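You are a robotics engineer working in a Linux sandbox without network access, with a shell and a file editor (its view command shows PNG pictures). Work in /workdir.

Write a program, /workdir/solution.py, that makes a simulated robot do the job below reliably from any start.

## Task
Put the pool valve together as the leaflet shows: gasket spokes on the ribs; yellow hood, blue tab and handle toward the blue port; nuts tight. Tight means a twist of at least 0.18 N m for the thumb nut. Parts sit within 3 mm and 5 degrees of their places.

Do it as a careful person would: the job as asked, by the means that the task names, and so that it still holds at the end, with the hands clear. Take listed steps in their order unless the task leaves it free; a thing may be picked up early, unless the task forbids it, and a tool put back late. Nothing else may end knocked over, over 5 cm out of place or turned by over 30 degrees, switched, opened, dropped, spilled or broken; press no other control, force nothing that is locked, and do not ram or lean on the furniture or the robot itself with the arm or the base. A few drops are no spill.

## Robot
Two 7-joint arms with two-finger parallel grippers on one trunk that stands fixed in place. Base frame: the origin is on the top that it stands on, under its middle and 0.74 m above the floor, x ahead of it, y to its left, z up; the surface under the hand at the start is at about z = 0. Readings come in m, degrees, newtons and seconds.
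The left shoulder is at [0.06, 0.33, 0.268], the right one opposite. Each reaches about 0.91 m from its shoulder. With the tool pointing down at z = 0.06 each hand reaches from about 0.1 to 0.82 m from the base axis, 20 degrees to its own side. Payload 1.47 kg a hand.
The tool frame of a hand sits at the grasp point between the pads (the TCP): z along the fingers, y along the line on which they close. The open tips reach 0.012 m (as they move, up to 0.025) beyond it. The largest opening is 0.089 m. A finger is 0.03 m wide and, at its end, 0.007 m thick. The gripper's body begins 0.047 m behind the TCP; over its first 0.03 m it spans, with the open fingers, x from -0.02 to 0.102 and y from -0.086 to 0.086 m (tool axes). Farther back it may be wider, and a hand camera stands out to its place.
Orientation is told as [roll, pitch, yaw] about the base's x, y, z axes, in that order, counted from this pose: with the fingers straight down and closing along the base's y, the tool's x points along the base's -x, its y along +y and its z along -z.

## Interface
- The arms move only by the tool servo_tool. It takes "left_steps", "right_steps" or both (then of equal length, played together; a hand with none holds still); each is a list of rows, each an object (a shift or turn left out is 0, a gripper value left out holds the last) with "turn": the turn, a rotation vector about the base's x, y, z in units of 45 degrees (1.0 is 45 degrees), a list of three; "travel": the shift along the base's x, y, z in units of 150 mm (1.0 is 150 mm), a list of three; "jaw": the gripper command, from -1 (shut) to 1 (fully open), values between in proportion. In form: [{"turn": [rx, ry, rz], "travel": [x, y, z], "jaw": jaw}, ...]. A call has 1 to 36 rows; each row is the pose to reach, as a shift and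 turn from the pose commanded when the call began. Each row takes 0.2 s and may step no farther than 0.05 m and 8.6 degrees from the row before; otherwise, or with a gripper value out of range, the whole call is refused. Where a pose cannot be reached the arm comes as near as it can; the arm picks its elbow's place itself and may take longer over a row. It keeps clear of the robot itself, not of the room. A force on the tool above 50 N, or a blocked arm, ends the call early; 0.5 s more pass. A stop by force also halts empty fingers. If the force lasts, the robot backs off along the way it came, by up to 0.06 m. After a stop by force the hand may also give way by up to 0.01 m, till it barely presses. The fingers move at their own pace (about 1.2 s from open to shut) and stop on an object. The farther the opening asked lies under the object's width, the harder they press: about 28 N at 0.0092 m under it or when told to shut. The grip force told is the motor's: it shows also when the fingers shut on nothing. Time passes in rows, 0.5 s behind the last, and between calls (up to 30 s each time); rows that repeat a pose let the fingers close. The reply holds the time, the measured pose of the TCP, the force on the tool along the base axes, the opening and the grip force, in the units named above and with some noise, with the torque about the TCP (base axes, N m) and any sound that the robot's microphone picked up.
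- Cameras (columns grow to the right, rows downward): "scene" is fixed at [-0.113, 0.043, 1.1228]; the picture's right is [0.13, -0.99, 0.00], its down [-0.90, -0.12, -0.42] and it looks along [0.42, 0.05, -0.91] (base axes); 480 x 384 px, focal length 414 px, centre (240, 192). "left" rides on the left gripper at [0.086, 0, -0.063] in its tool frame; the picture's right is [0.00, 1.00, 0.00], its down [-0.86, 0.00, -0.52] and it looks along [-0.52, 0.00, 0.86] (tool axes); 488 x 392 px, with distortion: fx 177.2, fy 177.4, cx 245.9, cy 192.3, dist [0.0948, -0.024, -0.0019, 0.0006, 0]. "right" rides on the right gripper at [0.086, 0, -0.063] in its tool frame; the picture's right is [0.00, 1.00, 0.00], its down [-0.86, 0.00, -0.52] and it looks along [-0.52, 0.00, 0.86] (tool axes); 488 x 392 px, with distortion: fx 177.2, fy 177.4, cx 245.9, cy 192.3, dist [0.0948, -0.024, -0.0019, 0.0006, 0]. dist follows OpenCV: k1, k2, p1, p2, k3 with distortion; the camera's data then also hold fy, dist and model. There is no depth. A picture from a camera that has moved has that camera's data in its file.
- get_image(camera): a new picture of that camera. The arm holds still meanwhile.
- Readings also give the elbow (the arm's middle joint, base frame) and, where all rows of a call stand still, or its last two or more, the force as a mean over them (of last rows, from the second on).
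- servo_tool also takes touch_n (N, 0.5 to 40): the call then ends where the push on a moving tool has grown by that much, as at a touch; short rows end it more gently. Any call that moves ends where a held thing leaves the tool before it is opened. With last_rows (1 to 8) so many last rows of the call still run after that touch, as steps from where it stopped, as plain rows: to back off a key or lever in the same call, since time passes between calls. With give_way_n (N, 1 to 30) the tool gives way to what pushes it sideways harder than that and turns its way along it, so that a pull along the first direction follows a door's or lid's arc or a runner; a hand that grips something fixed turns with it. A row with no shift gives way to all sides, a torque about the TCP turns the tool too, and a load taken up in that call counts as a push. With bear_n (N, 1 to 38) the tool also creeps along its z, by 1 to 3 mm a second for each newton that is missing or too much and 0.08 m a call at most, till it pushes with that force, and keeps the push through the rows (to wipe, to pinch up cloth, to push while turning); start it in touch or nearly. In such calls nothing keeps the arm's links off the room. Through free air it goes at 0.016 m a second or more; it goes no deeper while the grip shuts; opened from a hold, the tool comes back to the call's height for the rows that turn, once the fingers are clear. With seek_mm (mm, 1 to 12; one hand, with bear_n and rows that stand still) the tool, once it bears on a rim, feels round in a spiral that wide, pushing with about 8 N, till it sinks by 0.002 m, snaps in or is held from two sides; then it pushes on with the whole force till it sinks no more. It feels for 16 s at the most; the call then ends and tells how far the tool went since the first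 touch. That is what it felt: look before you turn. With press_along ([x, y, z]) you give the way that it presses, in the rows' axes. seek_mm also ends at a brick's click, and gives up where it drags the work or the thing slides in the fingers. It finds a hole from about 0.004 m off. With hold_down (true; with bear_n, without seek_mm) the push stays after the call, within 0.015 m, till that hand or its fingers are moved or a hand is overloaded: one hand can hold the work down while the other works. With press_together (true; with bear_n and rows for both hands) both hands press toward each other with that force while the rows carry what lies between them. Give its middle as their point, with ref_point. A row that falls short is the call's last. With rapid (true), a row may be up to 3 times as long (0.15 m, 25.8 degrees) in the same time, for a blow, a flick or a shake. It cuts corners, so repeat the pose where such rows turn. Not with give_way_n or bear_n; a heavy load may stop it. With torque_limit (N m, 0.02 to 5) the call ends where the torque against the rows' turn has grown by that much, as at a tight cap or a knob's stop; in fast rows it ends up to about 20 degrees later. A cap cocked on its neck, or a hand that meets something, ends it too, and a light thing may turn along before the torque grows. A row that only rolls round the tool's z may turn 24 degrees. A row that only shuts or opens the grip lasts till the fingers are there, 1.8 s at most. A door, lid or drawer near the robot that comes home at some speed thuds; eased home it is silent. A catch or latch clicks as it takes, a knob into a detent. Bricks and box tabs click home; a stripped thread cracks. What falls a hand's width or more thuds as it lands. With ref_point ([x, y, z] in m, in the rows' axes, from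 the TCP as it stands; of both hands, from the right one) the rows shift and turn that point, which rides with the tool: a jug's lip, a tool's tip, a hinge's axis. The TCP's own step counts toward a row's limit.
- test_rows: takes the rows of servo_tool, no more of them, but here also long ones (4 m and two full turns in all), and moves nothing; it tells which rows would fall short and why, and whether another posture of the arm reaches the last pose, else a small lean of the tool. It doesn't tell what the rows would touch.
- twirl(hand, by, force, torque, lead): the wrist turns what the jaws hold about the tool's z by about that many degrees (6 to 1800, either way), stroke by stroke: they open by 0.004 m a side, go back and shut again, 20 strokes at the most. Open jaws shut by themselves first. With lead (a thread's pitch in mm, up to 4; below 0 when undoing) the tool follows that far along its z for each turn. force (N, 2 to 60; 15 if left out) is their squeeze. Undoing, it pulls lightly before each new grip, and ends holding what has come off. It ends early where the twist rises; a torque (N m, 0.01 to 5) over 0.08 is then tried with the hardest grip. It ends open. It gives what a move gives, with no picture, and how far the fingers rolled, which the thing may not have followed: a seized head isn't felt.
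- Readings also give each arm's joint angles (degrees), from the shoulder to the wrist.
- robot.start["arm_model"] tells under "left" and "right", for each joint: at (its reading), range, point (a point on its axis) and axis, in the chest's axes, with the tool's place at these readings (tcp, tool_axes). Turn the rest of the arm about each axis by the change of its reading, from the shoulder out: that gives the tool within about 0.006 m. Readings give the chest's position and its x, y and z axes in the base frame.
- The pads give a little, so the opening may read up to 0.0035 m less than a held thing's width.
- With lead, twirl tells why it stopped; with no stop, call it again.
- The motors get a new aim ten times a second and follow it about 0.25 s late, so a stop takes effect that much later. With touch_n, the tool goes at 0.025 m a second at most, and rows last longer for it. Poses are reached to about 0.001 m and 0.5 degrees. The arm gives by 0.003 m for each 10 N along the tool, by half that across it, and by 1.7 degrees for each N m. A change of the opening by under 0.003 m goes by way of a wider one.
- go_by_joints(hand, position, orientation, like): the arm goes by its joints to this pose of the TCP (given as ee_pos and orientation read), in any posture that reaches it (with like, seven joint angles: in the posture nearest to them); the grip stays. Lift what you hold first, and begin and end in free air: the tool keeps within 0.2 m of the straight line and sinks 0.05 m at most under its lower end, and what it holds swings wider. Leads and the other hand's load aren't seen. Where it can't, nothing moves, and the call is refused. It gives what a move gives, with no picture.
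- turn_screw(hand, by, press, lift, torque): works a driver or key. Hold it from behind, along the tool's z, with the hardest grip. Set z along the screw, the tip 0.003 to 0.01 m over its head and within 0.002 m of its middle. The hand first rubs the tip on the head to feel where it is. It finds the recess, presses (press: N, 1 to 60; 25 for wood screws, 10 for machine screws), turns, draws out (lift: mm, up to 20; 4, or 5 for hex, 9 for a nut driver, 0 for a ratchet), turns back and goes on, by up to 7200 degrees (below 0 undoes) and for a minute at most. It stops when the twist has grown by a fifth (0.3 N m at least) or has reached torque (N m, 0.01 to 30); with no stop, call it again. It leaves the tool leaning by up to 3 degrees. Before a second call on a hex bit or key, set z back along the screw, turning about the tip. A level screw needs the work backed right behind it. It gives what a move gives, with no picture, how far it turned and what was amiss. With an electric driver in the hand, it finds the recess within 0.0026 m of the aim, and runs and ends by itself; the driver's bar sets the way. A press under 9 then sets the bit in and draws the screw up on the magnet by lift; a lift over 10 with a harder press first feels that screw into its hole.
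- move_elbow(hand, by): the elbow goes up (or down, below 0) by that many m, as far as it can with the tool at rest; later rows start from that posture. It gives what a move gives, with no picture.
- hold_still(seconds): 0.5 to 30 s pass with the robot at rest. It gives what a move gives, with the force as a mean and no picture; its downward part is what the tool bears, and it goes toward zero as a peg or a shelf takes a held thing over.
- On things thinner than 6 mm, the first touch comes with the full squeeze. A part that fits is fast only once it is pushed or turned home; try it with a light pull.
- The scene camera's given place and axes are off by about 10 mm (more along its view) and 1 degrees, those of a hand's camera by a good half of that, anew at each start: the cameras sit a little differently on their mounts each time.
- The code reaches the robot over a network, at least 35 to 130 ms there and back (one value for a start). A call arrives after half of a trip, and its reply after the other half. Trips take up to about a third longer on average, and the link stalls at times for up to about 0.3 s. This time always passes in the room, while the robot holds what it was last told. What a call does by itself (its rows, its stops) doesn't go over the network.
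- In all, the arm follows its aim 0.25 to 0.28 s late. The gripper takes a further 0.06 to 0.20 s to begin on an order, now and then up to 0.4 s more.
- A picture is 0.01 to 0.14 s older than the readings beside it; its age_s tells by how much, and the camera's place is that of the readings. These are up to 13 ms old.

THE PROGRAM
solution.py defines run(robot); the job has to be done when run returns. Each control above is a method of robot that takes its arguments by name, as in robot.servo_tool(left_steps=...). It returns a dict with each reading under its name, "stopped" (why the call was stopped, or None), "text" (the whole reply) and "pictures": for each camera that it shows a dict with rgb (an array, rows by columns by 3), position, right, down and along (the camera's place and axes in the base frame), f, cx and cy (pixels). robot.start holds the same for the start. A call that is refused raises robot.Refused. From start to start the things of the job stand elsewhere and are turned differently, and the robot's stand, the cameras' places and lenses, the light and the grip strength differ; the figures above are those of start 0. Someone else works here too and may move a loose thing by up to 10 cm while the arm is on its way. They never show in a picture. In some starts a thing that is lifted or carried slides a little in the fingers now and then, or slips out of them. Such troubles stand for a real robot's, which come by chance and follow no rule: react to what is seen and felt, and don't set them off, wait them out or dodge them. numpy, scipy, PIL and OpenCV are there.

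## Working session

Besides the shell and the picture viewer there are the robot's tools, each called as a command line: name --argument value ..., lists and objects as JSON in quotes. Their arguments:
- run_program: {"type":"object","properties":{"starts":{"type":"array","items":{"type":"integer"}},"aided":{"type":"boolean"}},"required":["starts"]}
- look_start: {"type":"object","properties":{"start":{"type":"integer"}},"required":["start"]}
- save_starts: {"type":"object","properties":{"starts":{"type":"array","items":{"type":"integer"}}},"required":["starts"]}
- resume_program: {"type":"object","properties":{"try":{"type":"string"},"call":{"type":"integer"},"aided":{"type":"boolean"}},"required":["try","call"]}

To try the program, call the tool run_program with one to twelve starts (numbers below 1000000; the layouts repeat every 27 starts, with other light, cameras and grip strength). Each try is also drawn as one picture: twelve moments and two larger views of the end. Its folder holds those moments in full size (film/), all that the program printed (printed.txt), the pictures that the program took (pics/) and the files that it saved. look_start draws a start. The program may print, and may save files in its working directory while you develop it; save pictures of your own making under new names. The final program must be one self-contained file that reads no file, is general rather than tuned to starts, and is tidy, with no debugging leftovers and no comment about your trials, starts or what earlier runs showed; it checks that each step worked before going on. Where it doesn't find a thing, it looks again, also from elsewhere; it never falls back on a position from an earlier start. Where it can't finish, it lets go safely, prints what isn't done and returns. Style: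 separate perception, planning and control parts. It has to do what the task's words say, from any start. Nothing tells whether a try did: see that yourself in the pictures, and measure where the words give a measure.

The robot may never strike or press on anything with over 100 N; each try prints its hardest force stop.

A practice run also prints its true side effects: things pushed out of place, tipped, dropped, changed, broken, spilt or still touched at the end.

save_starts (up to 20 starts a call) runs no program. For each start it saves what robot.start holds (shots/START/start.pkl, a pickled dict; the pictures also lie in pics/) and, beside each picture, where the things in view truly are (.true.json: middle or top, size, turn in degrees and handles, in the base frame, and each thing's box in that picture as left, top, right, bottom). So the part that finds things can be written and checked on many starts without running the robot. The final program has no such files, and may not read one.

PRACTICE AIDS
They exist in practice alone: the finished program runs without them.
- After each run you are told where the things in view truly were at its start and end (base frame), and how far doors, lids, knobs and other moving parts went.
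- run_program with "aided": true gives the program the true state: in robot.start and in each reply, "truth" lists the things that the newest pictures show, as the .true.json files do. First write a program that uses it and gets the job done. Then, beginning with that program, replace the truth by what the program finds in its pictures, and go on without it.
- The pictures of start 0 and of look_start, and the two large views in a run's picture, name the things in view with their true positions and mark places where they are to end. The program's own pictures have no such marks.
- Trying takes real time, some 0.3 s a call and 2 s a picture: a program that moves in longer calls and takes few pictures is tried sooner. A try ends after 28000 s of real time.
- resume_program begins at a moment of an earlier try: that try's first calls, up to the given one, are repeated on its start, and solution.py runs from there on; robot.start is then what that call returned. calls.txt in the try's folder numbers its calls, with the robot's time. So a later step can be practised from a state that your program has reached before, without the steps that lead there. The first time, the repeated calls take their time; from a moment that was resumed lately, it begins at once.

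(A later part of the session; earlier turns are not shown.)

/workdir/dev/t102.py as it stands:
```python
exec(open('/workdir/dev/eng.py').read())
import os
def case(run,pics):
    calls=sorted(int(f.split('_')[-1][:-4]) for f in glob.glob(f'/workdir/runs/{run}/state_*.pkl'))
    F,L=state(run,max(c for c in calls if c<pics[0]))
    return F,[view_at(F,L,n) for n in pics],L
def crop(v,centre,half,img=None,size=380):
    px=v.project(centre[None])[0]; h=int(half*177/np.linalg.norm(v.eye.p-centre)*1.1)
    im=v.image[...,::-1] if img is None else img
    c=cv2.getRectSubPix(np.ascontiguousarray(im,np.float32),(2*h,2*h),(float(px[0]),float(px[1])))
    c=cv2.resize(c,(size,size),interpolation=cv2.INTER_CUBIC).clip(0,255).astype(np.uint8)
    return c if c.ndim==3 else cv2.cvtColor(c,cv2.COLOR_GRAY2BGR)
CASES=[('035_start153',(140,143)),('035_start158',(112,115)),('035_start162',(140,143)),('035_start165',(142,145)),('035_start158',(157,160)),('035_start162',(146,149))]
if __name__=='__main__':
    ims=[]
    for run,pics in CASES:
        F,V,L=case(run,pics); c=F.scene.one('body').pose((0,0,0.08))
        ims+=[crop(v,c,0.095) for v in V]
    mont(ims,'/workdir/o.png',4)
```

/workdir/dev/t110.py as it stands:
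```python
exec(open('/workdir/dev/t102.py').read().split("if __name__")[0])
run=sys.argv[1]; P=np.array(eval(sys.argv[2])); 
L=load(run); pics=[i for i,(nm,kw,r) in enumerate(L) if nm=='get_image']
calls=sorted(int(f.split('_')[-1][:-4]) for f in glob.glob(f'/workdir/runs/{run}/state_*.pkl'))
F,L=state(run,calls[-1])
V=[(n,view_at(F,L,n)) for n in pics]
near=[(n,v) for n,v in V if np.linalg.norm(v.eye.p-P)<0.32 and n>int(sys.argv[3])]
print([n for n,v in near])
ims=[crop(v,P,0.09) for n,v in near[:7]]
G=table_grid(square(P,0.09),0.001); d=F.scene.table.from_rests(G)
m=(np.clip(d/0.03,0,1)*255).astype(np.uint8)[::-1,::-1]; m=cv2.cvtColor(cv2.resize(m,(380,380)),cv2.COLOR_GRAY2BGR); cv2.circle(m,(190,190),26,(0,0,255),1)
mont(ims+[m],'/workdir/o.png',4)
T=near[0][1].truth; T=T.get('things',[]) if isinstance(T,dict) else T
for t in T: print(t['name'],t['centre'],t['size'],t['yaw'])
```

```bash
cd /workdir && g(){ grep -E "choose|SETBACK|FAULT|find|clasp|at grip|track|STEP|INSPECT|regard" runs/038_start$1/notes.txt | awk -v a=$2 -v b=$3 '$1+0>=a && $1+0<=b' | sed -E 's/stopped in row.*\|/STOP |/; s/stopped in row.*/STOP/' | cut -c1-175; echo; }; g 196 900 1330; g 197 871 1500
```

```text
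 902.5   at grip [-0.2247 -0.4688  0.0719] None 
 903.9   clasp nut 0.0239 0.0252 [ 0.03 -0.05  0.2 ] 
 905.4 choose nut (517.4 -634.2 12.6 y-120.0 t90.0) to_seat 4.927 right (492.4 -619.8 29.9 y-30.0 t135.0) | err [ 95.  -20.    3.6] true y57 t0
 918.5   regard nut (517.1 -633.6 71.8 y-120.1 t93.3) 0.3872 | err [ 0.8 -0.4  0.3] true y-120 t91
 925.3 choose nut (359.3 -477.3 0.1 y-0.0 t0.7) to_seat 0.8954 right (359.0 -477.3 29.6 y-30.0 t179.3) | err [-0.8  0.7 -0.4] true y23 t0
 934.0   track nut 0.8135 (359.2 -478.1 -0.5 y8.3 t1.3) 2 | err [-0.7 -0.1 -1. ] true y23 t0
 942.5   at grip [-0.7462 -0.4784 -0.4444] None 
 943.9   clasp nut 0.0254 0.0252 [-0.06 -0.32  0.21] 
 949.2 FAULT drop nut (416.1 -262.7 146.4 y40.8 t2.4) 0.1777 | err [ 56.4 215.5 145.9] true y23 t0
 951.1 SETBACK let go on purpose 
 961.9 find nut [ 0.4164 -0.2625  0.1549] 0.8072 (437.4 -380.0 17.1 y-4.6 t179.4) | err [-0.6 -0.1 -0.4] true y-57 t180
 961.9 choose nut (437.4 -380.0 17.1 y180.0 t179.4) to_other_hand 9.311 right (437.5 -391.3 29.7 y89.5 t135.4) | err [-0.6 -0.1 -0.4] true y-57 t180
 975.4   track nut 0.8115 (438.4 -380.5 17.1 y12.8 t178.9) 2 | err [ 0.2 -0.5 -0.4] true y-57 t180
 983.4   at grip [-0.3277  0.1886  0.563 ] None 
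 984.8   clasp nut 0.0242 0.0252 [ 0.23 -0.18  0.11] 
 996.2   regard nut (459.5 -122.0 208.1 y-17.1 t78.3) 0.5077 | err [-0.2 -0.4 -0.1] true y-98 t80
1002.0   regard nut (459.5 -121.8 208.3 y-16.7 t77.2) 0.4294 | err [-0.2 -0.2  0.2] true y-98 t80
1008.6   at grip [-0.26 -0.12 -1.48] None 
1010.0   clasp nut 0.026 0.0252 [ 0.16 -0.03  0.46] 
1021.4   regard nut (391.7 -154.2 139.7 y-75.4 t0.3) 0.4175 | err [ 0.7 -0.2  0.2] true y170 t2
1032.5 STEP 6 nut after call 591 
1032.5 choose nut (170.6 -512.2 0.2 y-0.0 t1.7) to_seat 1.939 right (172.0 -515.7 31.3 y-59.9 t171.6) | err [-1.4  1.6 -0.3] true y123 t0
1045.5   track nut 0.8283 (172.1 -514.6 -0.5 y19.8 t0.6) 2 | err [ 0.1 -0.5 -1. ] true y123 t0
1051.8   at grip [ 0.404  -0.2275 -0.2318] None 
1053.2   clasp nut 0.026 0.0252 [-0.14 -0.02  0.15] 
1057.8 FAULT drop nut (292.6 -442.0 218.8 y31.6 t6.0) 0.3468 | err [119.7  72.  218.2] true y123 t0
1059.0 SETBACK let go on purpose 
1067.3 find nut [ 0.2917 -0.442   0.2272] 0.8402 (393.2 -625.1 0.4 y-1.2 t0.5) | err [-1.9 -0.1 -0.1] true y-95 t0
1067.3 choose nut (413.4 -608.9 0.0 y0.0 t0.2) to_seat 0.4973 right (413.4 -609.0 29.5 y40.0 t179.8) | err [-2.6  1.  -0.5] true y57 t0
1076.2   track nut 0.6997 (415.8 -609.6 -0.7 y-10.5 t0.9) 2 | err [-0.1  0.4 -1.2] true y57 t0
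1084.1   at grip [-0.2292  0.6625  0.0083] None 
1085.5   clasp nut 0.0239 0.0252 [0.1  0.01 0.31] 
1090.3 FAULT drop nut (478.3 -404.3 218.1 y4.9 t2.3) 0.3353 | err [  85.6 -251.6  118.6] true y170 t0
1091.4 SETBACK let go on purpose 
1101.2 find nut [ 0.4786 -0.4046  0.2266] 0.8412 (477.9 -404.1 -0.8 y7.8 t0.1) | err [-0.1 -0.1 -1.3] true y75 t0
1101.2 choose nut (477.9 -404.1 0.0 y0.0 t0.1) to_seat 0.4245 right (477.9 -404.2 29.5 y-10.0 t179.9) | err [-0.1 -0.1 -0.5] true y75 t0
1112.0   track nut 0.8145 (477.5 -404.5 -0.7 y6.4 t1.0) 2 | err [-0.4 -0.4 -1.2] true y75 t0
1118.5   at grip [ 0.3007  0.6391 -0.0063] None 
1119.9   clasp nut 0.0263 0.0252 [0.03 0.21 0.44] 
1126.2   regard nut (286.0 -45.7 135.7 y59.3 t0.7) 0.5525 | err [1.1 0.3 0.2] true y134 t1
1133.8   regard nut (288.3 -46.6 104.5 y59.8 t0.4) 0.5488 | err [ 0.3  0.4 -0. ] true y135 t0
1143.5 STEP 7 nut after call 655 
1143.5 choose nut (393.2 -625.1 0.4 y-0.0 t0.5) to_seat 0.3256 right (393.0 -624.9 29.8 y-40.0 t179.5) | err [-1.9 -0.1 -0.1] true y-95 t0
1154.9   track nut 0.8078 (394.6 -625.4 -0.7 y6.5 t1.3) 2 | err [-0.2 -0.4 -1.2] true y-95 t0
1162.2   at grip [-0.99  0.63  1.15] None 
1163.7   clasp nut 0.0256 0.0252 [-0.09  0.07  0.05] 
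1169.2 FAULT drop nut (495.0 -249.2 158.5 y46.3 t11.9) 0.2224 | err [102.1 -98.   58.8] true y170 t0
1170.3 SETBACK let go on purpose 
1178.8 find nut [ 0.4951 -0.251   0.1668] 0.6 (485.0 -79.8 -0.1 y-6.3 t0.2) | err [-1.   1.2 -3.6] true y65 t90
1178.8 choose nut (485.0 -79.8 0.0 y0.0 t0.2) to_seat 0.1197 right (485.1 -79.8 29.5 y30.0 t179.8) | err [-1.   1.2 -3.5] true y65 t90
1187.6   track nut 0.6296 (484.3 -79.5 -0.5 y2.5 t0.7) 2 | err [-1.6  1.5 -4. ] true y65 t90
1196.3   at grip [-0.2262 -0.5211 -0.1691] None 
1197.7   clasp nut 0.0246 0.0252 [0.05 0.28 0.31] 
1202.2   regard nut (392.9 -47.6 138.0 y14.8 t2.6) 0.376 | err [ 0.6  0.1 -1.5] true y42 t91
1208.4   regard nut (393.4 -46.9 108.6 y14.7 t0.4) 0.4077 | err [ 0.5  0.1 -0.9] true y42 t91
1211.1 SETBACK the nut did not go in 
1215.5   regard nut (393.9 -47.9 138.2 y14.7 t0.3) 0.4085 | err [ 0.9  0.1 -1.3] true y42 t91
1221.5   regard nut (393.2 -47.4 108.6 y14.6 t0.6) 0.4025 | err [ 0.3  0.6 -0.9] true y42 t91
1243.7 SETBACK the nut did not go in 
1246.2 choose nut (450.0 -390.0 0.0 y0.0 t0.0) to_seat 0.4268 right (450.0 -390.0 29.5 y-10.0 t180.0) | err [-58.  240.   -3.5] true y-120 t90
1250.7   regard nut (450.6 -389.2 56.6 y-29.8 t0.4) 0.3218 | err [ 0.6 -0.3 -0.9] true y-2 t90
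1256.9 choose nut (451.3 -389.7 2.8 y-0.0 t0.3) to_seat 0.2861 right (451.2 -389.6 32.3 y-10.0 t179.7) | err [  1.3  -0.7 -54.7] true y-2 t90
1265.3   track nut 0.7633 (449.2 -398.2 11.3 y177.5 t89.4) 2 | err [ 0.6 -0.7 -0.6] true y-1 t90
1265.3 choose nut (449.2 -398.2 12.5 y177.5 t89.4) to_seat 5.107 right (450.4 -369.6 30.2 y-92.5 t135.6) | err [ 0.6 -0.7  0.6] true y-1 t90
1275.1   track nut 0.7326 (449.1 -398.3 11.3 y177.2 t89.4) 4 | err [ 0.6 -0.8 -0.6] true y-1 t90
1282.9   at grip [-0.56 -1.03  0.14] None 
1284.2   clasp nut 0.0237 0.0252 [-0.36  0.    0.12] 
1291.9   regard nut (392.2 -47.4 138.1 y-45.6 t4.1) 0.4671 | err [ 1.7  1.  -0.4] true y-158 t1
1300.8   regard nut (394.1 -46.3 104.7 y-45.4 t1.3) 0.2644 | err [ 3.   2.6 -1.8] true y-158 t2
1303.2 STEP 8 nut after call 749 
1303.2 choose nut (516.2 -635.1 12.9 y-120.1 t90.0) to_seat 5.203 right (491.2 -620.6 30.2 y-30.1 t135.0) | err [ 0.8 -0.8  0.9] true y-120 t90
1312.8   track nut 0.8595 (515.4 -634.1 12.3 y-119.9 t89.6) 2 | err [0.1 0.1 0.3] true y-120 t90
1321.7   at grip [-0.06 -1.11  0.44] None 
1323.1   clasp nut 0.0239 0.0252 [0.33 0.29 0.17] 

 871.0 SETBACK let go on purpose 
 885.6 find nut [ 0.4384 -0.1048  0.2077] 0.3278 (468.9 -83.0 12.9 y16.3 t90.2) | err [-2.7  7.9  3.9] true y-97 t0
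 899.1   track nut 0.4293 (474.3 -99.2 -1.0 y6.6 t1.0) 2 | err [ 0.1 -0.1 -1.5] true y-97 t0
 916.8 find nut [ 0.34  0.1  -0.  ] 0.3071 (459.6 -84.3 12.7 y42.1 t89.1) | err [-8.7  8.4  3.9] true y-97 t0
 932.0   track nut 0.3938 (474.3 -99.1 -0.8 y12.0 t0.4) 2 | err [ 0.2 -0.1 -1.3] true y-97 t0
 948.6 find nut [ 0.45  -0.129  0.   ] 0.339 (475.0 -82.6 12.6 y-3.7 t91.4) | err [0.4 7.9 3.3] true y-97 t0
 961.7   track nut 0.4445 (474.3 -99.3 -0.9 y6.9 t1.2) 2 | err [ 0.2 -0.3 -1.4] true y-97 t0
 979.1 find nut [0.45  0.098 0.   ] 0.4364 (473.5 -97.3 1.5 y-3.5 t0.8) | err [-0.6  1.5  1. ] true y-97 t0
 993.8   track nut 0.4251 (474.3 -99.1 -0.5 y7.2 t0.6) 2 | err [ 0.2 -0.1 -1. ] true y-97 t0
1008.5 find nut [ 0.2   -0.129  0.   ] 0.1021 (293.6 29.6 17.0 y0.3 t179.5) | err [-99.5 -17.4 -99.5] true y-35 t0
1021.4 find nut [ 0.45  -0.356  0.   ] 0.3725 (495.1 -158.8 12.2 y-70.0 t90.3) | err [ 13.1 -62.7   3.2] true y-97 t0
1032.8   track nut 0.322 (466.0 -90.8 5.5 y44.9 t50.3) 2 | err [-3.4  3.5  1.9] true y-97 t0
1051.8 find nut [0.2   0.098 0.   ] 0.1354 (270.8 18.7 5.7 y141.0 t50.2) | err [-118.1  -23.2  -96.9] true y-35 t0
1065.0 find nut [ 0.2   -0.356  0.   ] 0 None 
1076.8 find nut [0.45  0.325 0.   ] 0 (362.0 421.0 0.0 y0.0 t0.0) | err [-31.  374.  -99.5] true y-35 t0
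1085.4 find nut [0.2   0.325 0.   ] 0.2322 (379.3 417.6 12.5 y-98.0 t89.8) | err [ 83.9 265.8 -95.4] true y-38 t0
1098.5   track nut 0.1422 (328.1 460.7 12.4 y113.8 t90.2) 2 | err [-57.1 417.2 -95.6] true y-35 t0
1110.9 find nut [0.45  0.552 0.   ] 0 (466.0 712.0 0.0 y0.0 t0.0) | err [ 73.  665.  -99.5] true y-35 t0
1120.7 find nut [0.2   0.552 0.   ] 0 (296.0 352.0 0.0 y0.0 t0.0) | err [  9.  199.  -99.5] true y-38 t0
1133.9 find nut [0.3489 0.0999 0.0528] 0.3347 (465.9 -81.7 12.0 y20.1 t88.5) | err [-5.2  9.3  3.2] true y-97 t0
1152.0   track nut 0.4168 (474.0 -99.4 -0.7 y7.2 t0.7) 2 | err [-0.  -0.3 -1.2] true y-97 t0
1152.0 choose nut (474.3 -99.3 0.2 y-0.0 t1.2) to_seat 4.517 right (473.8 -99.1 29.6 y80.0 t178.8) | err [ 0.2 -0.3 -0.3] true y-97 t0
1163.8   track nut 0.4986 (474.3 -99.3 -1.0 y11.1 t1.0) 4 | err [ 0.2 -0.2 -1.5] true y-97 t0
1173.7   at grip [-0.11  1.2  27.1 ] STOP
1176.7 SETBACK the fingers missed the nut 
1179.5 choose nut (474.3 -99.3 0.1 y-0.0 t1.0) to_seat 9.695 right (473.9 -99.0 29.6 y70.0 t179.0) | err [ 0.2 -0.2 -0.4] true y-97 t0
1188.7   track nut 0.5452 (474.2 -99.3 -0.5 y0.5 t0.6) 2 | err [ 0.1 -0.2 -1. ] true y-97 t0
1196.0   at grip [ 0.29  0.08 27.14] STOP
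1198.9 SETBACK the fingers missed the nut 
1201.6 choose nut (474.2 -99.3 0.1 y-0.0 t0.6) to_seat 10.86 right (472.5 -106.8 33.7 y80.3 t152.2) | err [ 0.1 -0.2 -0.4] true y-97 t0
1211.0   track nut 0.356 (472.6 -86.5 5.3 y6.1 t49.7) 2 | err [-0.7  6.   1.8] true y-97 t0
1211.0 choose nut (472.6 -86.5 5.7 y6.1 t49.7) to_table_unturned 10.88 right (478.6 -92.0 29.2 y30.0 t180.0) | err [-0.7  6.   2.2] true y-97 t0
1226.0   track nut 0.3905 (474.0 -98.9 0.3 y-2.9 t1.0) 4 | err [ 0.1 -0.  -0.2] true y-97 t0
1226.0 choose nut (474.0 -98.9 0.3 y0.0 t1.0) to_seat 10.8 right (475.6 -91.7 34.0 y80.3 t152.9) | err [ 0.1 -0.  -0.2] true y-97 t0
1243.7   track nut 0.3853 (474.1 -99.2 0.2 y-6.6 t0.5) 4 | err [ 0.  -0.2 -0.3] true y-97 t0
1255.5   at grip [ 2.31 13.03 27.11] STOP
1258.9 SETBACK the fingers missed the nut 
1261.7 choose nut (474.1 -99.2 0.2 y-0.0 t0.5) to_seat 11.27 right (472.5 -107.1 33.7 y80.2 t151.7) | err [ 0.  -0.2 -0.3] true y-97 t0
1271.4   track nut 0.3549 (471.0 -86.4 5.6 y12.6 t50.3) 2 | err [-1.5  6.2  2. ] true y-97 t0
1271.4 choose nut (471.0 -86.4 5.9 y12.7 t50.3) to_table_unturned 11.54 right (477.7 -91.8 29.2 y30.0 t180.0) | err [-1.5  6.2  2.3] true y-97 t0
1286.0   track nut 0.4045 (473.9 -99.1 -0.0 y-3.4 t1.1) 4 | err [-0.1 -0.2 -0.5] true y-97 t0
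1286.0 choose nut (473.9 -99.1 0.1 y0.0 t1.1) to_seat 11.23 right (472.7 -107.5 33.6 y79.7 t151.0) | err [-0.1 -0.2 -0.4] true y-97 t0
1303.3   track nut 0.411 (474.2 -99.4 0.2 y-5.8 t0.4) 4 | err [ 0.2 -0.4 -0.4] true y-97 t0
1316.1   at grip [-0.86 -9.12 16.28] STOP
1319.1 SETBACK the fingers missed the nut 
1322.3 choose nut (474.2 -99.4 0.2 y-0.0 t0.4) to_table_unturned 9.571 right (481.8 -93.0 27.1 y40.0 t180.0) | err [ 0.2 -0.4 -0.4] true y-97 t0
1332.4   track nut 0.4956 (474.1 -99.6 -0.1 y-8.4 t1.2) 2 | err [ 0.1 -0.5 -0.6] true y-97 t0
1339.3   at grip [ 0.33  0.4  31.07] STOP
1342.3 SETBACK the fingers missed the nut 
1345.0 choose nut (474.1 -99.6 0.2 y-0.0 t1.2) to_seat 11.68 right (476.7 -91.5 33.6 y69.6 t151.0) | err [ 0.1 -0.5 -0.3] true y-97 t0
1354.0   track nut 0.2614 (455.6 -108.8 12.2 y116.6 t89.0) 2 | err [-10.8  -6.    3.4] true y-97 t0
1354.0 SETBACK the nut is not where it was seen 
1369.6 find nut [ 0.4741 -0.0995  0.0087] 0.3354 (474.5 -99.1 -0.3 y3.8 t1.2) | err [ 0.3 -0.1 -0.8] true y-97 t0
1381.3   track nut 0.3299 (467.4 -90.7 6.9 y41.4 t47.3) 2 | err [-2.5  3.6  3.7] true y-97 t0
1399.8 find nut [ 0.34  0.1  -0.  ] 0.2788 (464.7 -81.1 13.1 y22.8 t90.1) | err [-6.  10.   4.1] true y-97 t0
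1415.1   track nut 0.3721 (474.7 -99.1 -1.0 y10.7 t1.6) 2 | err [ 0.5 -0.2 -1.5] true y-97 t0
```

```bash
cd /workdir && g(){ grep -E "choose|SETBACK|FAULT|find|clasp|at grip|track|STEP|INSPECT|regard" runs/038_start$1/notes.txt | awk -v a=$2 -v b=$3 '$1+0>=a && $1+0<=b' | sed -E 's/stopped in row.*\|/STOP |/; s/stopped in row.*/STOP/' | cut -c1-175; echo; }; g 193 1240 1600; g 194 1400 1900
```

```text
1256.0   track handle 0.5913 (312.3 88.6 12.5 y40.7 t89.0) 2 | err [-0.1  0.8 -0.2] true y40 t90
1266.1   at grip [-0.5091 -0.1225  0.8528] None 
1267.5   clasp handle 0.0175 0.017 [-0.16  0.25  0.13] 
1273.2   regard handle (459.2 -120.2 129.8 y35.5 t44.4) 0.5062 | err [-0.8 -1.2 -0.5] true y36 t44
1280.6   regard handle (459.5 -119.8 130.3 y35.9 t44.3) 0.4574 | err [-0.7 -0.6  0.2] true y36 t44
1287.5   at grip [-0.9494 -0.1019 -0.449 ] None 
1289.0   clasp handle 0.0255 0.0252 [0.02 0.1  0.21] 
1304.2   regard handle (289.7 249.2 181.8 y-89.6 t0.5) 0.6001 | err [ 0.  -0.1 -1.3] true y-90 t0
1317.3 INSPECT handle 1.064 (290.0 253.0 128.7 y-90.1 t1.2) [3.47 1.29] 1 | err [-0.1  2.8  0.9] true y-90 t0
1321.6 INSPECT handle 0.8592 (290.7 250.5 126.1 y-90.4 t0.8) [1.2  1.06] 2 | err [ 0.4  0.2 -1. ] true y-90 t0
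1321.6 STEP 10 pin after call 685 
1321.6 choose pin (364.7 -35.4 17.4 y59.8 t87.4) to_seat 9.075 right (343.3 -23.0 38.5 y-30.2 t159.4) | err [ 0.4 -1.3 -0.3] true y-119 t90
1329.8   track pin 0.6896 (364.4 -34.4 16.9 y58.9 t89.6) 2 | err [ 0.1 -0.5 -1. ] true y-119 t90
1338.6   at grip [-0.84 -0.01  1.02] STOP
1339.9   clasp pin 0.0154 0.016 [ 0.1  -0.05  0.43] 
1343.9 FAULT drop pin (389.6 110.8 213.9 y70.6 t80.4) 0.1789 | err [ 25.6 145.7 197.2] true y-119 t90
1345.1 SETBACK let go on purpose 
1359.3 find pin [0.3966 0.1077 0.2152] 0.6768 (523.1 19.2 8.1 y37.3 t89.9) | err [-0.2  1.   0.1] true y36 t90
1359.3 choose pin (523.1 19.2 8.1 y37.3 t89.9) to_seat 4.411 left (508.7 38.2 30.2 y-52.7 t161.9) | err [-0.2  1.   0.1] true y36 t90
1370.1   track pin 0.736 (523.5 18.3 7.7 y37.7 t90.9) 2 | err [ 0.3  0.1 -0.5] true y36 t90
1377.0   at grip [-0.22  0.22  1.11] None 
1379.0   clasp pin 0.0149 0.016 [0.14 0.19 0.86] 
1385.5   regard pin (241.7 250.5 162.7 y88.1 t91.1) 0.5311 | err [ 0.5  0.4 -1.4] true y87 t91
1387.4 SETBACK the pin slipped out of the fingers 
1400.4 find pin [0.2461 0.2497 0.1397] 0.06847 (297.5 172.3 101.7 y-35.6 t90.6) | err [ 15.  -26.1   0.6] true y-159 t90
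1418.3 find pin [ 0.29  0.25 -0.  ] 0 None 
1431.9 find pin [0.2   0.214 0.   ] 0 None 
1443.0 find pin [0.2   0.425 0.   ] 0 None 
1453.7 find pin [0.45  0.214 0.   ] 0 None 
1465.7 find pin [0.2   0.003 0.   ] 0 None 
1477.5 find pin [0.45  0.425 0.   ] 0 None 
1490.6 find pin [0.45  0.003 0.   ] 0 None 
1501.5 find pin [0.2   0.636 0.   ] 0 None 
1512.4 find pin [0.45  0.636 0.   ] 0 None 
1523.4 find pin [ 0.2   -0.208  0.   ] 0 None 
1533.3 find pin [ 0.45  -0.208  0.   ] 0 None 
1545.6 find pin [0.2989 0.25   0.0528] 0 (332.6 256.4 100.2 y-160.2 t89.3) | err [52.  71.8 -0.7] true y-159 t90

1405.5   at grip [-0.5035  0.1126  0.1144] None 
1406.7   clasp nut 0.0256 0.0252 [-0.1  -0.1   0.09] 
1412.5   regard nut (186.1 147.4 137.7 y15.3 t0.5) 0.492 | err [ 0.2  0.5 -0.8] true y145 t0
1419.9   regard nut (187.5 145.5 104.7 y14.9 t0.2) 0.4921 | err [0.6 0.5 0.2] true y144 t0
1429.1 STEP 9 handle after call 713 
1438.7 choose handle (425.5 102.6 12.3 y141.2 t89.4) to_other_hand 4.449 right (407.3 132.5 29.6 y-38.8 t179.3) | err [-0.   1.6 -0.5] true y140 t90
1447.6   track handle 0.8853 (424.9 100.9 11.9 y140.7 t89.2) 2 | err [-0.4  0.2 -1.2] true y140 t90
1454.8   at grip [-0.8305  0.5404  0.0696] None 
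1456.2   clasp handle 0.023 0.0228 [-0.24 -0.09 -0.29] 
1464.2   regard handle (457.7 -120.0 129.7 y-155.5 t45.5) 0.4612 | err [-0.3  0.3 -0.7] true y-155 t46
1470.3   regard handle (457.7 -120.0 130.0 y-155.3 t44.8) 0.4956 | err [-0.3  0.1  0.1] true y-155 t45
1477.0   at grip [ 0.2594  0.6236 -0.2502] None 
1478.3   clasp handle 0.0255 0.0252 [0.11 0.02 0.28] 
1486.1 FAULT drop handle (312.2 5.9 205.4 y-132.0 t27.9) 0.2361 | err [-133.6  114.1   90.9] true y-155 t45
1487.2 SETBACK let go on purpose 
1499.9 find handle [ 0.2834 -0.0279  0.2189] 0.8663 (415.0 -103.2 21.3 y177.0 t89.6) | err [ 0.1  1.1 -0.8] true y177 t89
1499.9 choose handle (415.0 -103.2 21.9 y177.0 t89.6) to_other_hand 4.207 left (380.0 -113.3 36.0 y-3.0 t175.0) | err [ 0.1  1.1 -0.2] true y177 t89
1519.1   track handle 0.8997 (414.2 -103.7 21.8 y177.1 t90.0) 2 | err [-0.6  0.5 -0.5] true y177 t89
1528.3   at grip [ 0.1556 -0.0626 -0.1613] None 
1529.7   clasp handle 0.0231 0.0228 [0.01 0.15 0.27] 
1531.3 SETBACK the handle slipped out of the fingers 
1547.3 find handle [ 0.3678 -0.0961  0.0765] 0.8477 (412.4 -93.0 20.7 y-178.2 t90.0) | err [ 0.2  0.5 -1.1] true y-179 t89
1547.3 choose handle (412.4 -93.0 21.4 y-178.2 t90.0) to_other_hand 4.205 left (378.5 -106.1 35.7 y1.8 t175.3) | err [ 0.2  0.5 -0.4] true y-179 t89
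1566.3   track handle 0.8912 (412.1 -92.9 21.1 y-178.0 t89.4) 2 | err [-0.1  0.4 -1. ] true y-179 t89
1573.2   at grip [0.46 0.18 1.14] None 
1574.4   clasp handle 0.0232 0.0228 [ 0.04  0.08 -0.12] 
1580.0   regard handle (460.5 -119.9 129.7 y-155.0 t44.8) 0.5144 | err [-0.6 -1.  -0.5] true y-155 t44
1585.1   regard handle (461.0 -119.1 130.7 y-154.7 t43.6) 0.4706 | err [-0.  -0.4  0.6] true y-155 t44
1592.5   at grip [-0.5214  0.3076 -0.353 ] None 
1593.9   clasp handle 0.0256 0.0252 [ 0.13 -0.25 -0.13] 
1605.6   regard handle (240.5 200.1 180.1 y-89.6 t1.3) 0.4916 | err [-0.3 -0.1 -1.8] true y-90 t1
1618.6 INSPECT handle 0.9622 (240.1 201.6 126.9 y-89.9 t0.9) [1.5  0.91] 1 | err [ 0.1  1.3 -0.6] true y-90 t0
1618.6 STEP 10 pin after call 824 
1618.6 choose pin (445.3 -110.3 17.1 y76.7 t89.8) to_seat 8.035 left (422.1 -104.8 39.2 y-13.3 t161.8) | err [-10.1   1.9  -0.9] true y-100 t90
1633.5   track pin 0.744 (455.7 -113.1 17.7 y80.9 t90.0) 2 | err [ 0.4 -0.4 -0.3] true y-100 t90
1642.7   at grip [-0.32 -0.69  2.61] STOP
1643.8   clasp pin 0.0002 0.016 [-0.59  0.04  2.69] 
1647.2 SETBACK the fingers missed the pin 
1649.9 choose pin (455.7 -113.1 17.7 y80.9 t90.0) to_table_unturned 4.612 left (465.3 -124.3 35.0 y-70.0 t180.0) | err [ 0.4 -0.4 -0.3] true y-100 t90
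1662.7   track pin 0.6818 (461.1 -114.6 17.3 y77.7 t89.4) 2 | err [ 0.7 -0.3 -0.7] true y-102 t90
1670.1   at grip [0.1  0.55 5.48] STOP
1673.4 SETBACK the fingers missed the pin 
1676.3 choose pin (461.1 -114.6 17.3 y77.7 t89.4) to_table_unturned 5.014 left (489.9 -124.6 36.0 y-50.0 t180.0) | err [ 0.7 -0.3 -0.7] true y-102 t90
1684.3   track pin 0.7022 (461.6 -115.1 16.9 y78.1 t90.2) 2 | err [ 0.3  0.3 -1.1] true y-102 t90
1690.5   at grip [-0.28 -0.1   7.61] STOP
1693.5 SETBACK the fingers missed the pin 
1696.2 choose pin (461.6 -115.1 16.9 y78.1 t90.2) to_table_unturned 5.385 left (489.9 -118.5 35.9 y10.0 t180.0) | err [ 0.3  0.3 -1.1] true y-102 t90
1708.1   track pin 0.7565 (461.2 -116.0 17.1 y82.4 t89.5) 2 | err [-0.  -0.1 -0.9] true y-98 t90
1714.8   at grip [ 1.18 -0.65  6.33] STOP
1717.6 SETBACK the fingers missed the pin 
1720.4 choose pin (461.2 -116.0 17.1 y82.4 t89.5) to_table_unturned 6.116 left (467.9 -116.4 34.1 y-120.0 t180.0) | err [-0.  -0.1 -0.9] true y-98 t90
1731.9   track pin 0.6744 (461.6 -116.0 17.4 y82.1 t89.0) 2 | err [ 0.3 -0.  -0.5] true y-98 t90
1740.9   at grip [ 1.04 -0.41  5.65] STOP
1743.7 SETBACK the fingers missed the pin 
1746.8 choose pin (461.6 -116.0 17.4 y82.1 t89.0) to_table_unturned 6.184 left (491.2 -124.7 36.0 y-50.0 t180.0) | err [ 0.3 -0.  -0.5] true y-98 t90
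1753.9   track pin 0.646 (462.2 -115.9 16.9 y81.8 t88.9) 2 | err [ 0.9  1.  -0.9] true y-98 t90
1763.3   at grip [ 0.42 -0.33  7.65] STOP
1766.5 SETBACK the fingers missed the pin 
1769.4 choose pin (462.2 -115.9 16.9 y81.8 t88.9) to_table_unturned 6.408 left (489.7 -119.8 35.4 y-10.0 t180.0) | err [ 0.9  1.  -0.9] true y-98 t90
1781.0   track pin 0.7034 (461.6 -115.8 16.9 y83.5 t88.9) 2 | err [ 0.4  0.3 -1. ] true y-97 t90
1788.2   at grip [-0.07    0.2566  0.0754] None 
1789.6   clasp pin 0.0055 0.005997 [-0.09 -0.1   0.02] 
1791.1 choose pin (296.9 -142.9 8.3 y23.6 t88.9) to_seat 2.267 left (290.3 -127.8 28.6 y-66.4 t178.9) | err [-169.   -33.    -9.6] true y-97 t90
1795.1   regard pin (296.4 -143.8 67.4 y22.3 t89.2) 0.3359 | err [-0.6 -1.1 -0.5] true y-158 t90
1801.3 choose pin (297.3 -141.8 9.0 y23.3 t89.1) to_seat 2.216 left (290.8 -126.8 29.3 y-66.7 t179.1) | err [  0.4   1.1 -58.9] true y-158 t90
1809.4   track pin 0.7253 (298.2 -141.9 7.4 y23.0 t89.2) 2 | err [ 1.3 -0.1 -0.5] true y-157 t90
1815.1   at grip [-0.6922 -0.5232 -0.0822] None 
1816.5   clasp pin 0.0157 0.016 [-0.08  0.04  0.21] 
1820.5 FAULT drop pin (293.0 -93.4 227.8 y32.0 t88.3) 0.3097 | err [ -2.9  49.  220. ] true y-157 t90
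1822.2 SETBACK let go on purpose 
1836.5 find pin [ 0.2971 -0.1     0.228 ] 0.6474 (295.2 -98.0 7.3 y25.2 t89.7) | err [ 0.5 -0.  -0.7] true y-154 t90
1836.5 choose pin (295.2 -98.0 8.1 y25.2 t89.7) to_seat 2.519 left (288.4 -83.4 28.6 y-64.8 t179.7) | err [ 0.5 -0.   0.1] true y-154 t90
1850.3   track pin 0.7702 (295.7 -98.2 6.9 y25.4 t88.1) 2 | err [ 1.1 -0.3 -0.9] true y-154 t90
1857.6   at grip [ 0.02 -0.33 -1.06] None 
1858.9   clasp pin 0.0154 0.016 [-0.14  0.15 -0.03] 
1864.9   regard pin (189.9 199.7 163.1 y90.8 t90.0) 0.4265 | err [0.7 0.8 0.1] true y-91 t92
1884.1 INSPECT pin 0.4515 (228.0 200.6 135.9 y90.6 t89.6) [2.13 0.32] 1 | err [-0.2  0.7 -2. ] true y-88 t87
```

```bash
cd /workdir && export OPENBLAS_NUM_THREADS=1; grep -h "choose pin" runs/038_start*/notes.txt | cut -c1-100 | grep " 1[678]\.[0-9] y"; grep -E "picture" runs/038_start193/notes.txt | awk '$1+0>1387' | head -8;  grep -E "picture" runs/038_start193/notes.txt | tail -3; grep -E "picture" runs/038_start197/notes.txt | awk '$1+0>871 && $1+0<1200' | tr '\n' ' '; python3 dev/t110.py 038_start197 "[0.474,-0.099,0.01]" 452 | head -1; cp o.png o1.png;  python3 dev/t110.py 038_start193 "[0.278,0.192,0.1]" 735 | head -1
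```

```text
1132.3 choose pin (537.1 -467.6 18.4 y103.8 t90.4) to_seat 7.11 right (514.2 -473.2 40.8 y13.8 t162.
1321.6 choose pin (364.7 -35.4 17.4 y59.8 t87.4) to_seat 9.075 right (343.3 -23.0 38.5 y-30.2 t159.4
1618.6 choose pin (445.3 -110.3 17.1 y76.7 t89.8) to_seat 8.035 left (422.1 -104.8 39.2 y-13.3 t161.
1649.9 choose pin (455.7 -113.1 17.7 y80.9 t90.0) to_table_unturned 4.612 left (465.3 -124.3 35.0 y-
1676.3 choose pin (461.1 -114.6 17.3 y77.7 t89.4) to_table_unturned 5.014 left (489.9 -124.6 36.0 y-
1696.2 choose pin (461.6 -115.1 16.9 y78.1 t90.2) to_table_unturned 5.385 left (489.9 -118.5 35.9 y1
1720.4 choose pin (461.2 -116.0 17.1 y82.4 t89.5) to_table_unturned 6.116 left (467.9 -116.4 34.1 y-
1746.8 choose pin (461.6 -116.0 17.4 y82.1 t89.0) to_table_unturned 6.184 left (491.2 -124.7 36.0 y-
1769.4 choose pin (462.2 -115.9 16.9 y81.8 t88.9) to_table_unturned 6.408 left (489.7 -119.8 35.4 y-
1225.7 choose pin (413.1 -183.6 17.9 y63.2 t90.7) to_seat 7.389 right (392.1 -173.0 40.4 y-26.8 t162
1233.5 choose pin (413.0 -185.4 18.3 y73.9 t90.7) to_seat 7.061 right (390.4 -178.9 40.8 y-16.1 t162
1505.6 choose pin (458.2 -509.1 18.8 y62.8 t90.3) to_seat 7.977 right (437.2 -498.3 41.2 y-27.2 t162
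1541.4 choose pin (567.9 -267.7 18.2 y79.9 t87.7) to_seat 3.402 right (543.6 -263.4 39.5 y-10.1 t159
1202.9 choose pin (414.3 -381.8 17.9 y83.2 t88.7) to_seat 8.278 right (390.2 -379.0 39.6 y-6.8 t160.
1227.7 choose pin (413.6 -382.4 17.1 y85.9 t91.0) to_table_unturned 5.53 right (399.7 -393.5 36.2 y6
1439.8 choose pin (383.8 -525.2 18.2 y96.4 t89.5) to_seat 7.964 right (360.0 -527.9 40.2 y6.4 t161.5
1524.3 choose pin (483.8 -238.2 18.3 y75.1 t90.6) to_seat 7.203 left (461.1 -232.2 40.8 y-14.9 t162.
1099.0 choose pin (524.6 -164.5 17.9 y103.9 t89.1) to_seat 7.444 right (501.2 -170.3 39.7 y13.9 t161
1253.7 choose pin (372.8 -108.0 17.8 y77.8 t89.5) to_seat 7.251 left (349.4 -102.9 39.8 y-12.2 t161.
1395.3   picture 731 left 
1400.4   picture 734 left 
1410.9   picture 737 left 
1418.3   picture 742 left 
1425.8   picture 746 left 
1431.9   picture 749 left 
1436.3   picture 752 left 
1443.0   picture 757 left 
1533.3   picture 810 right 
1540.5   picture 814 left 
1545.6   picture 817 left 
 880.6   picture 457 right   885.6   picture 460 right   894.0   picture 463 right   899.1   picture 466 right   911.8   picture 470 left   916.8   picture 473 left   926.3   picture 477 right   932.0   picture 480 right   943.7   picture 483 right   948.6   picture 486 right   956.7   picture 489 right   961.7   picture 492 right   974.1   picture 496 left   979.1   picture 499 left   988.8   picture 503 right   993.8   picture 506 right  1002.1   picture 509 right  1008.5   picture 514 right  1016.4   picture 518 right  1021.4   picture 521 right  1027.8   picture 524 right  1032.8   picture 527 right  1046.5   picture 531 left  1051.8   picture 534 left  1061.4   picture 538 right  1065.0   picture 541 right  1071.8   picture 545 left  1076.8   picture 548 left  1081.7   picture 551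 left  1085.4   picture 554 left  1090.8   picture 557 left  1098.5   picture 561 left  1105.9   picture 564 left  1110.9   picture 567 left  1115.7   picture 570 left  1120.7   picture 573 left  1128.9   picture 577 left  1133.9   picture 580 left  1146.9   picture 584 right  1152.0   picture 587 right  1159.8   picture 590 right  1163.8   picture 593 right  1184.7   picture 602 right  1188.7   picture 605 right  [457, 460, 463, 466, 477, 480, 483, 486, 489, 492, 496, 503, 506, 509, 521, 524, 527, 534, 541, 584, 587, 590, 593, 602, 605, 614, 617, 620, 623, 626, 629, 638, 641, 644, 647, 650, 653, 662, 665, 674, 677, 682, 685, 688, 691, 702, 705, 710]
[737, 742, 746, 749, 752, 760, 763, 770, 804, 814, 817]
```

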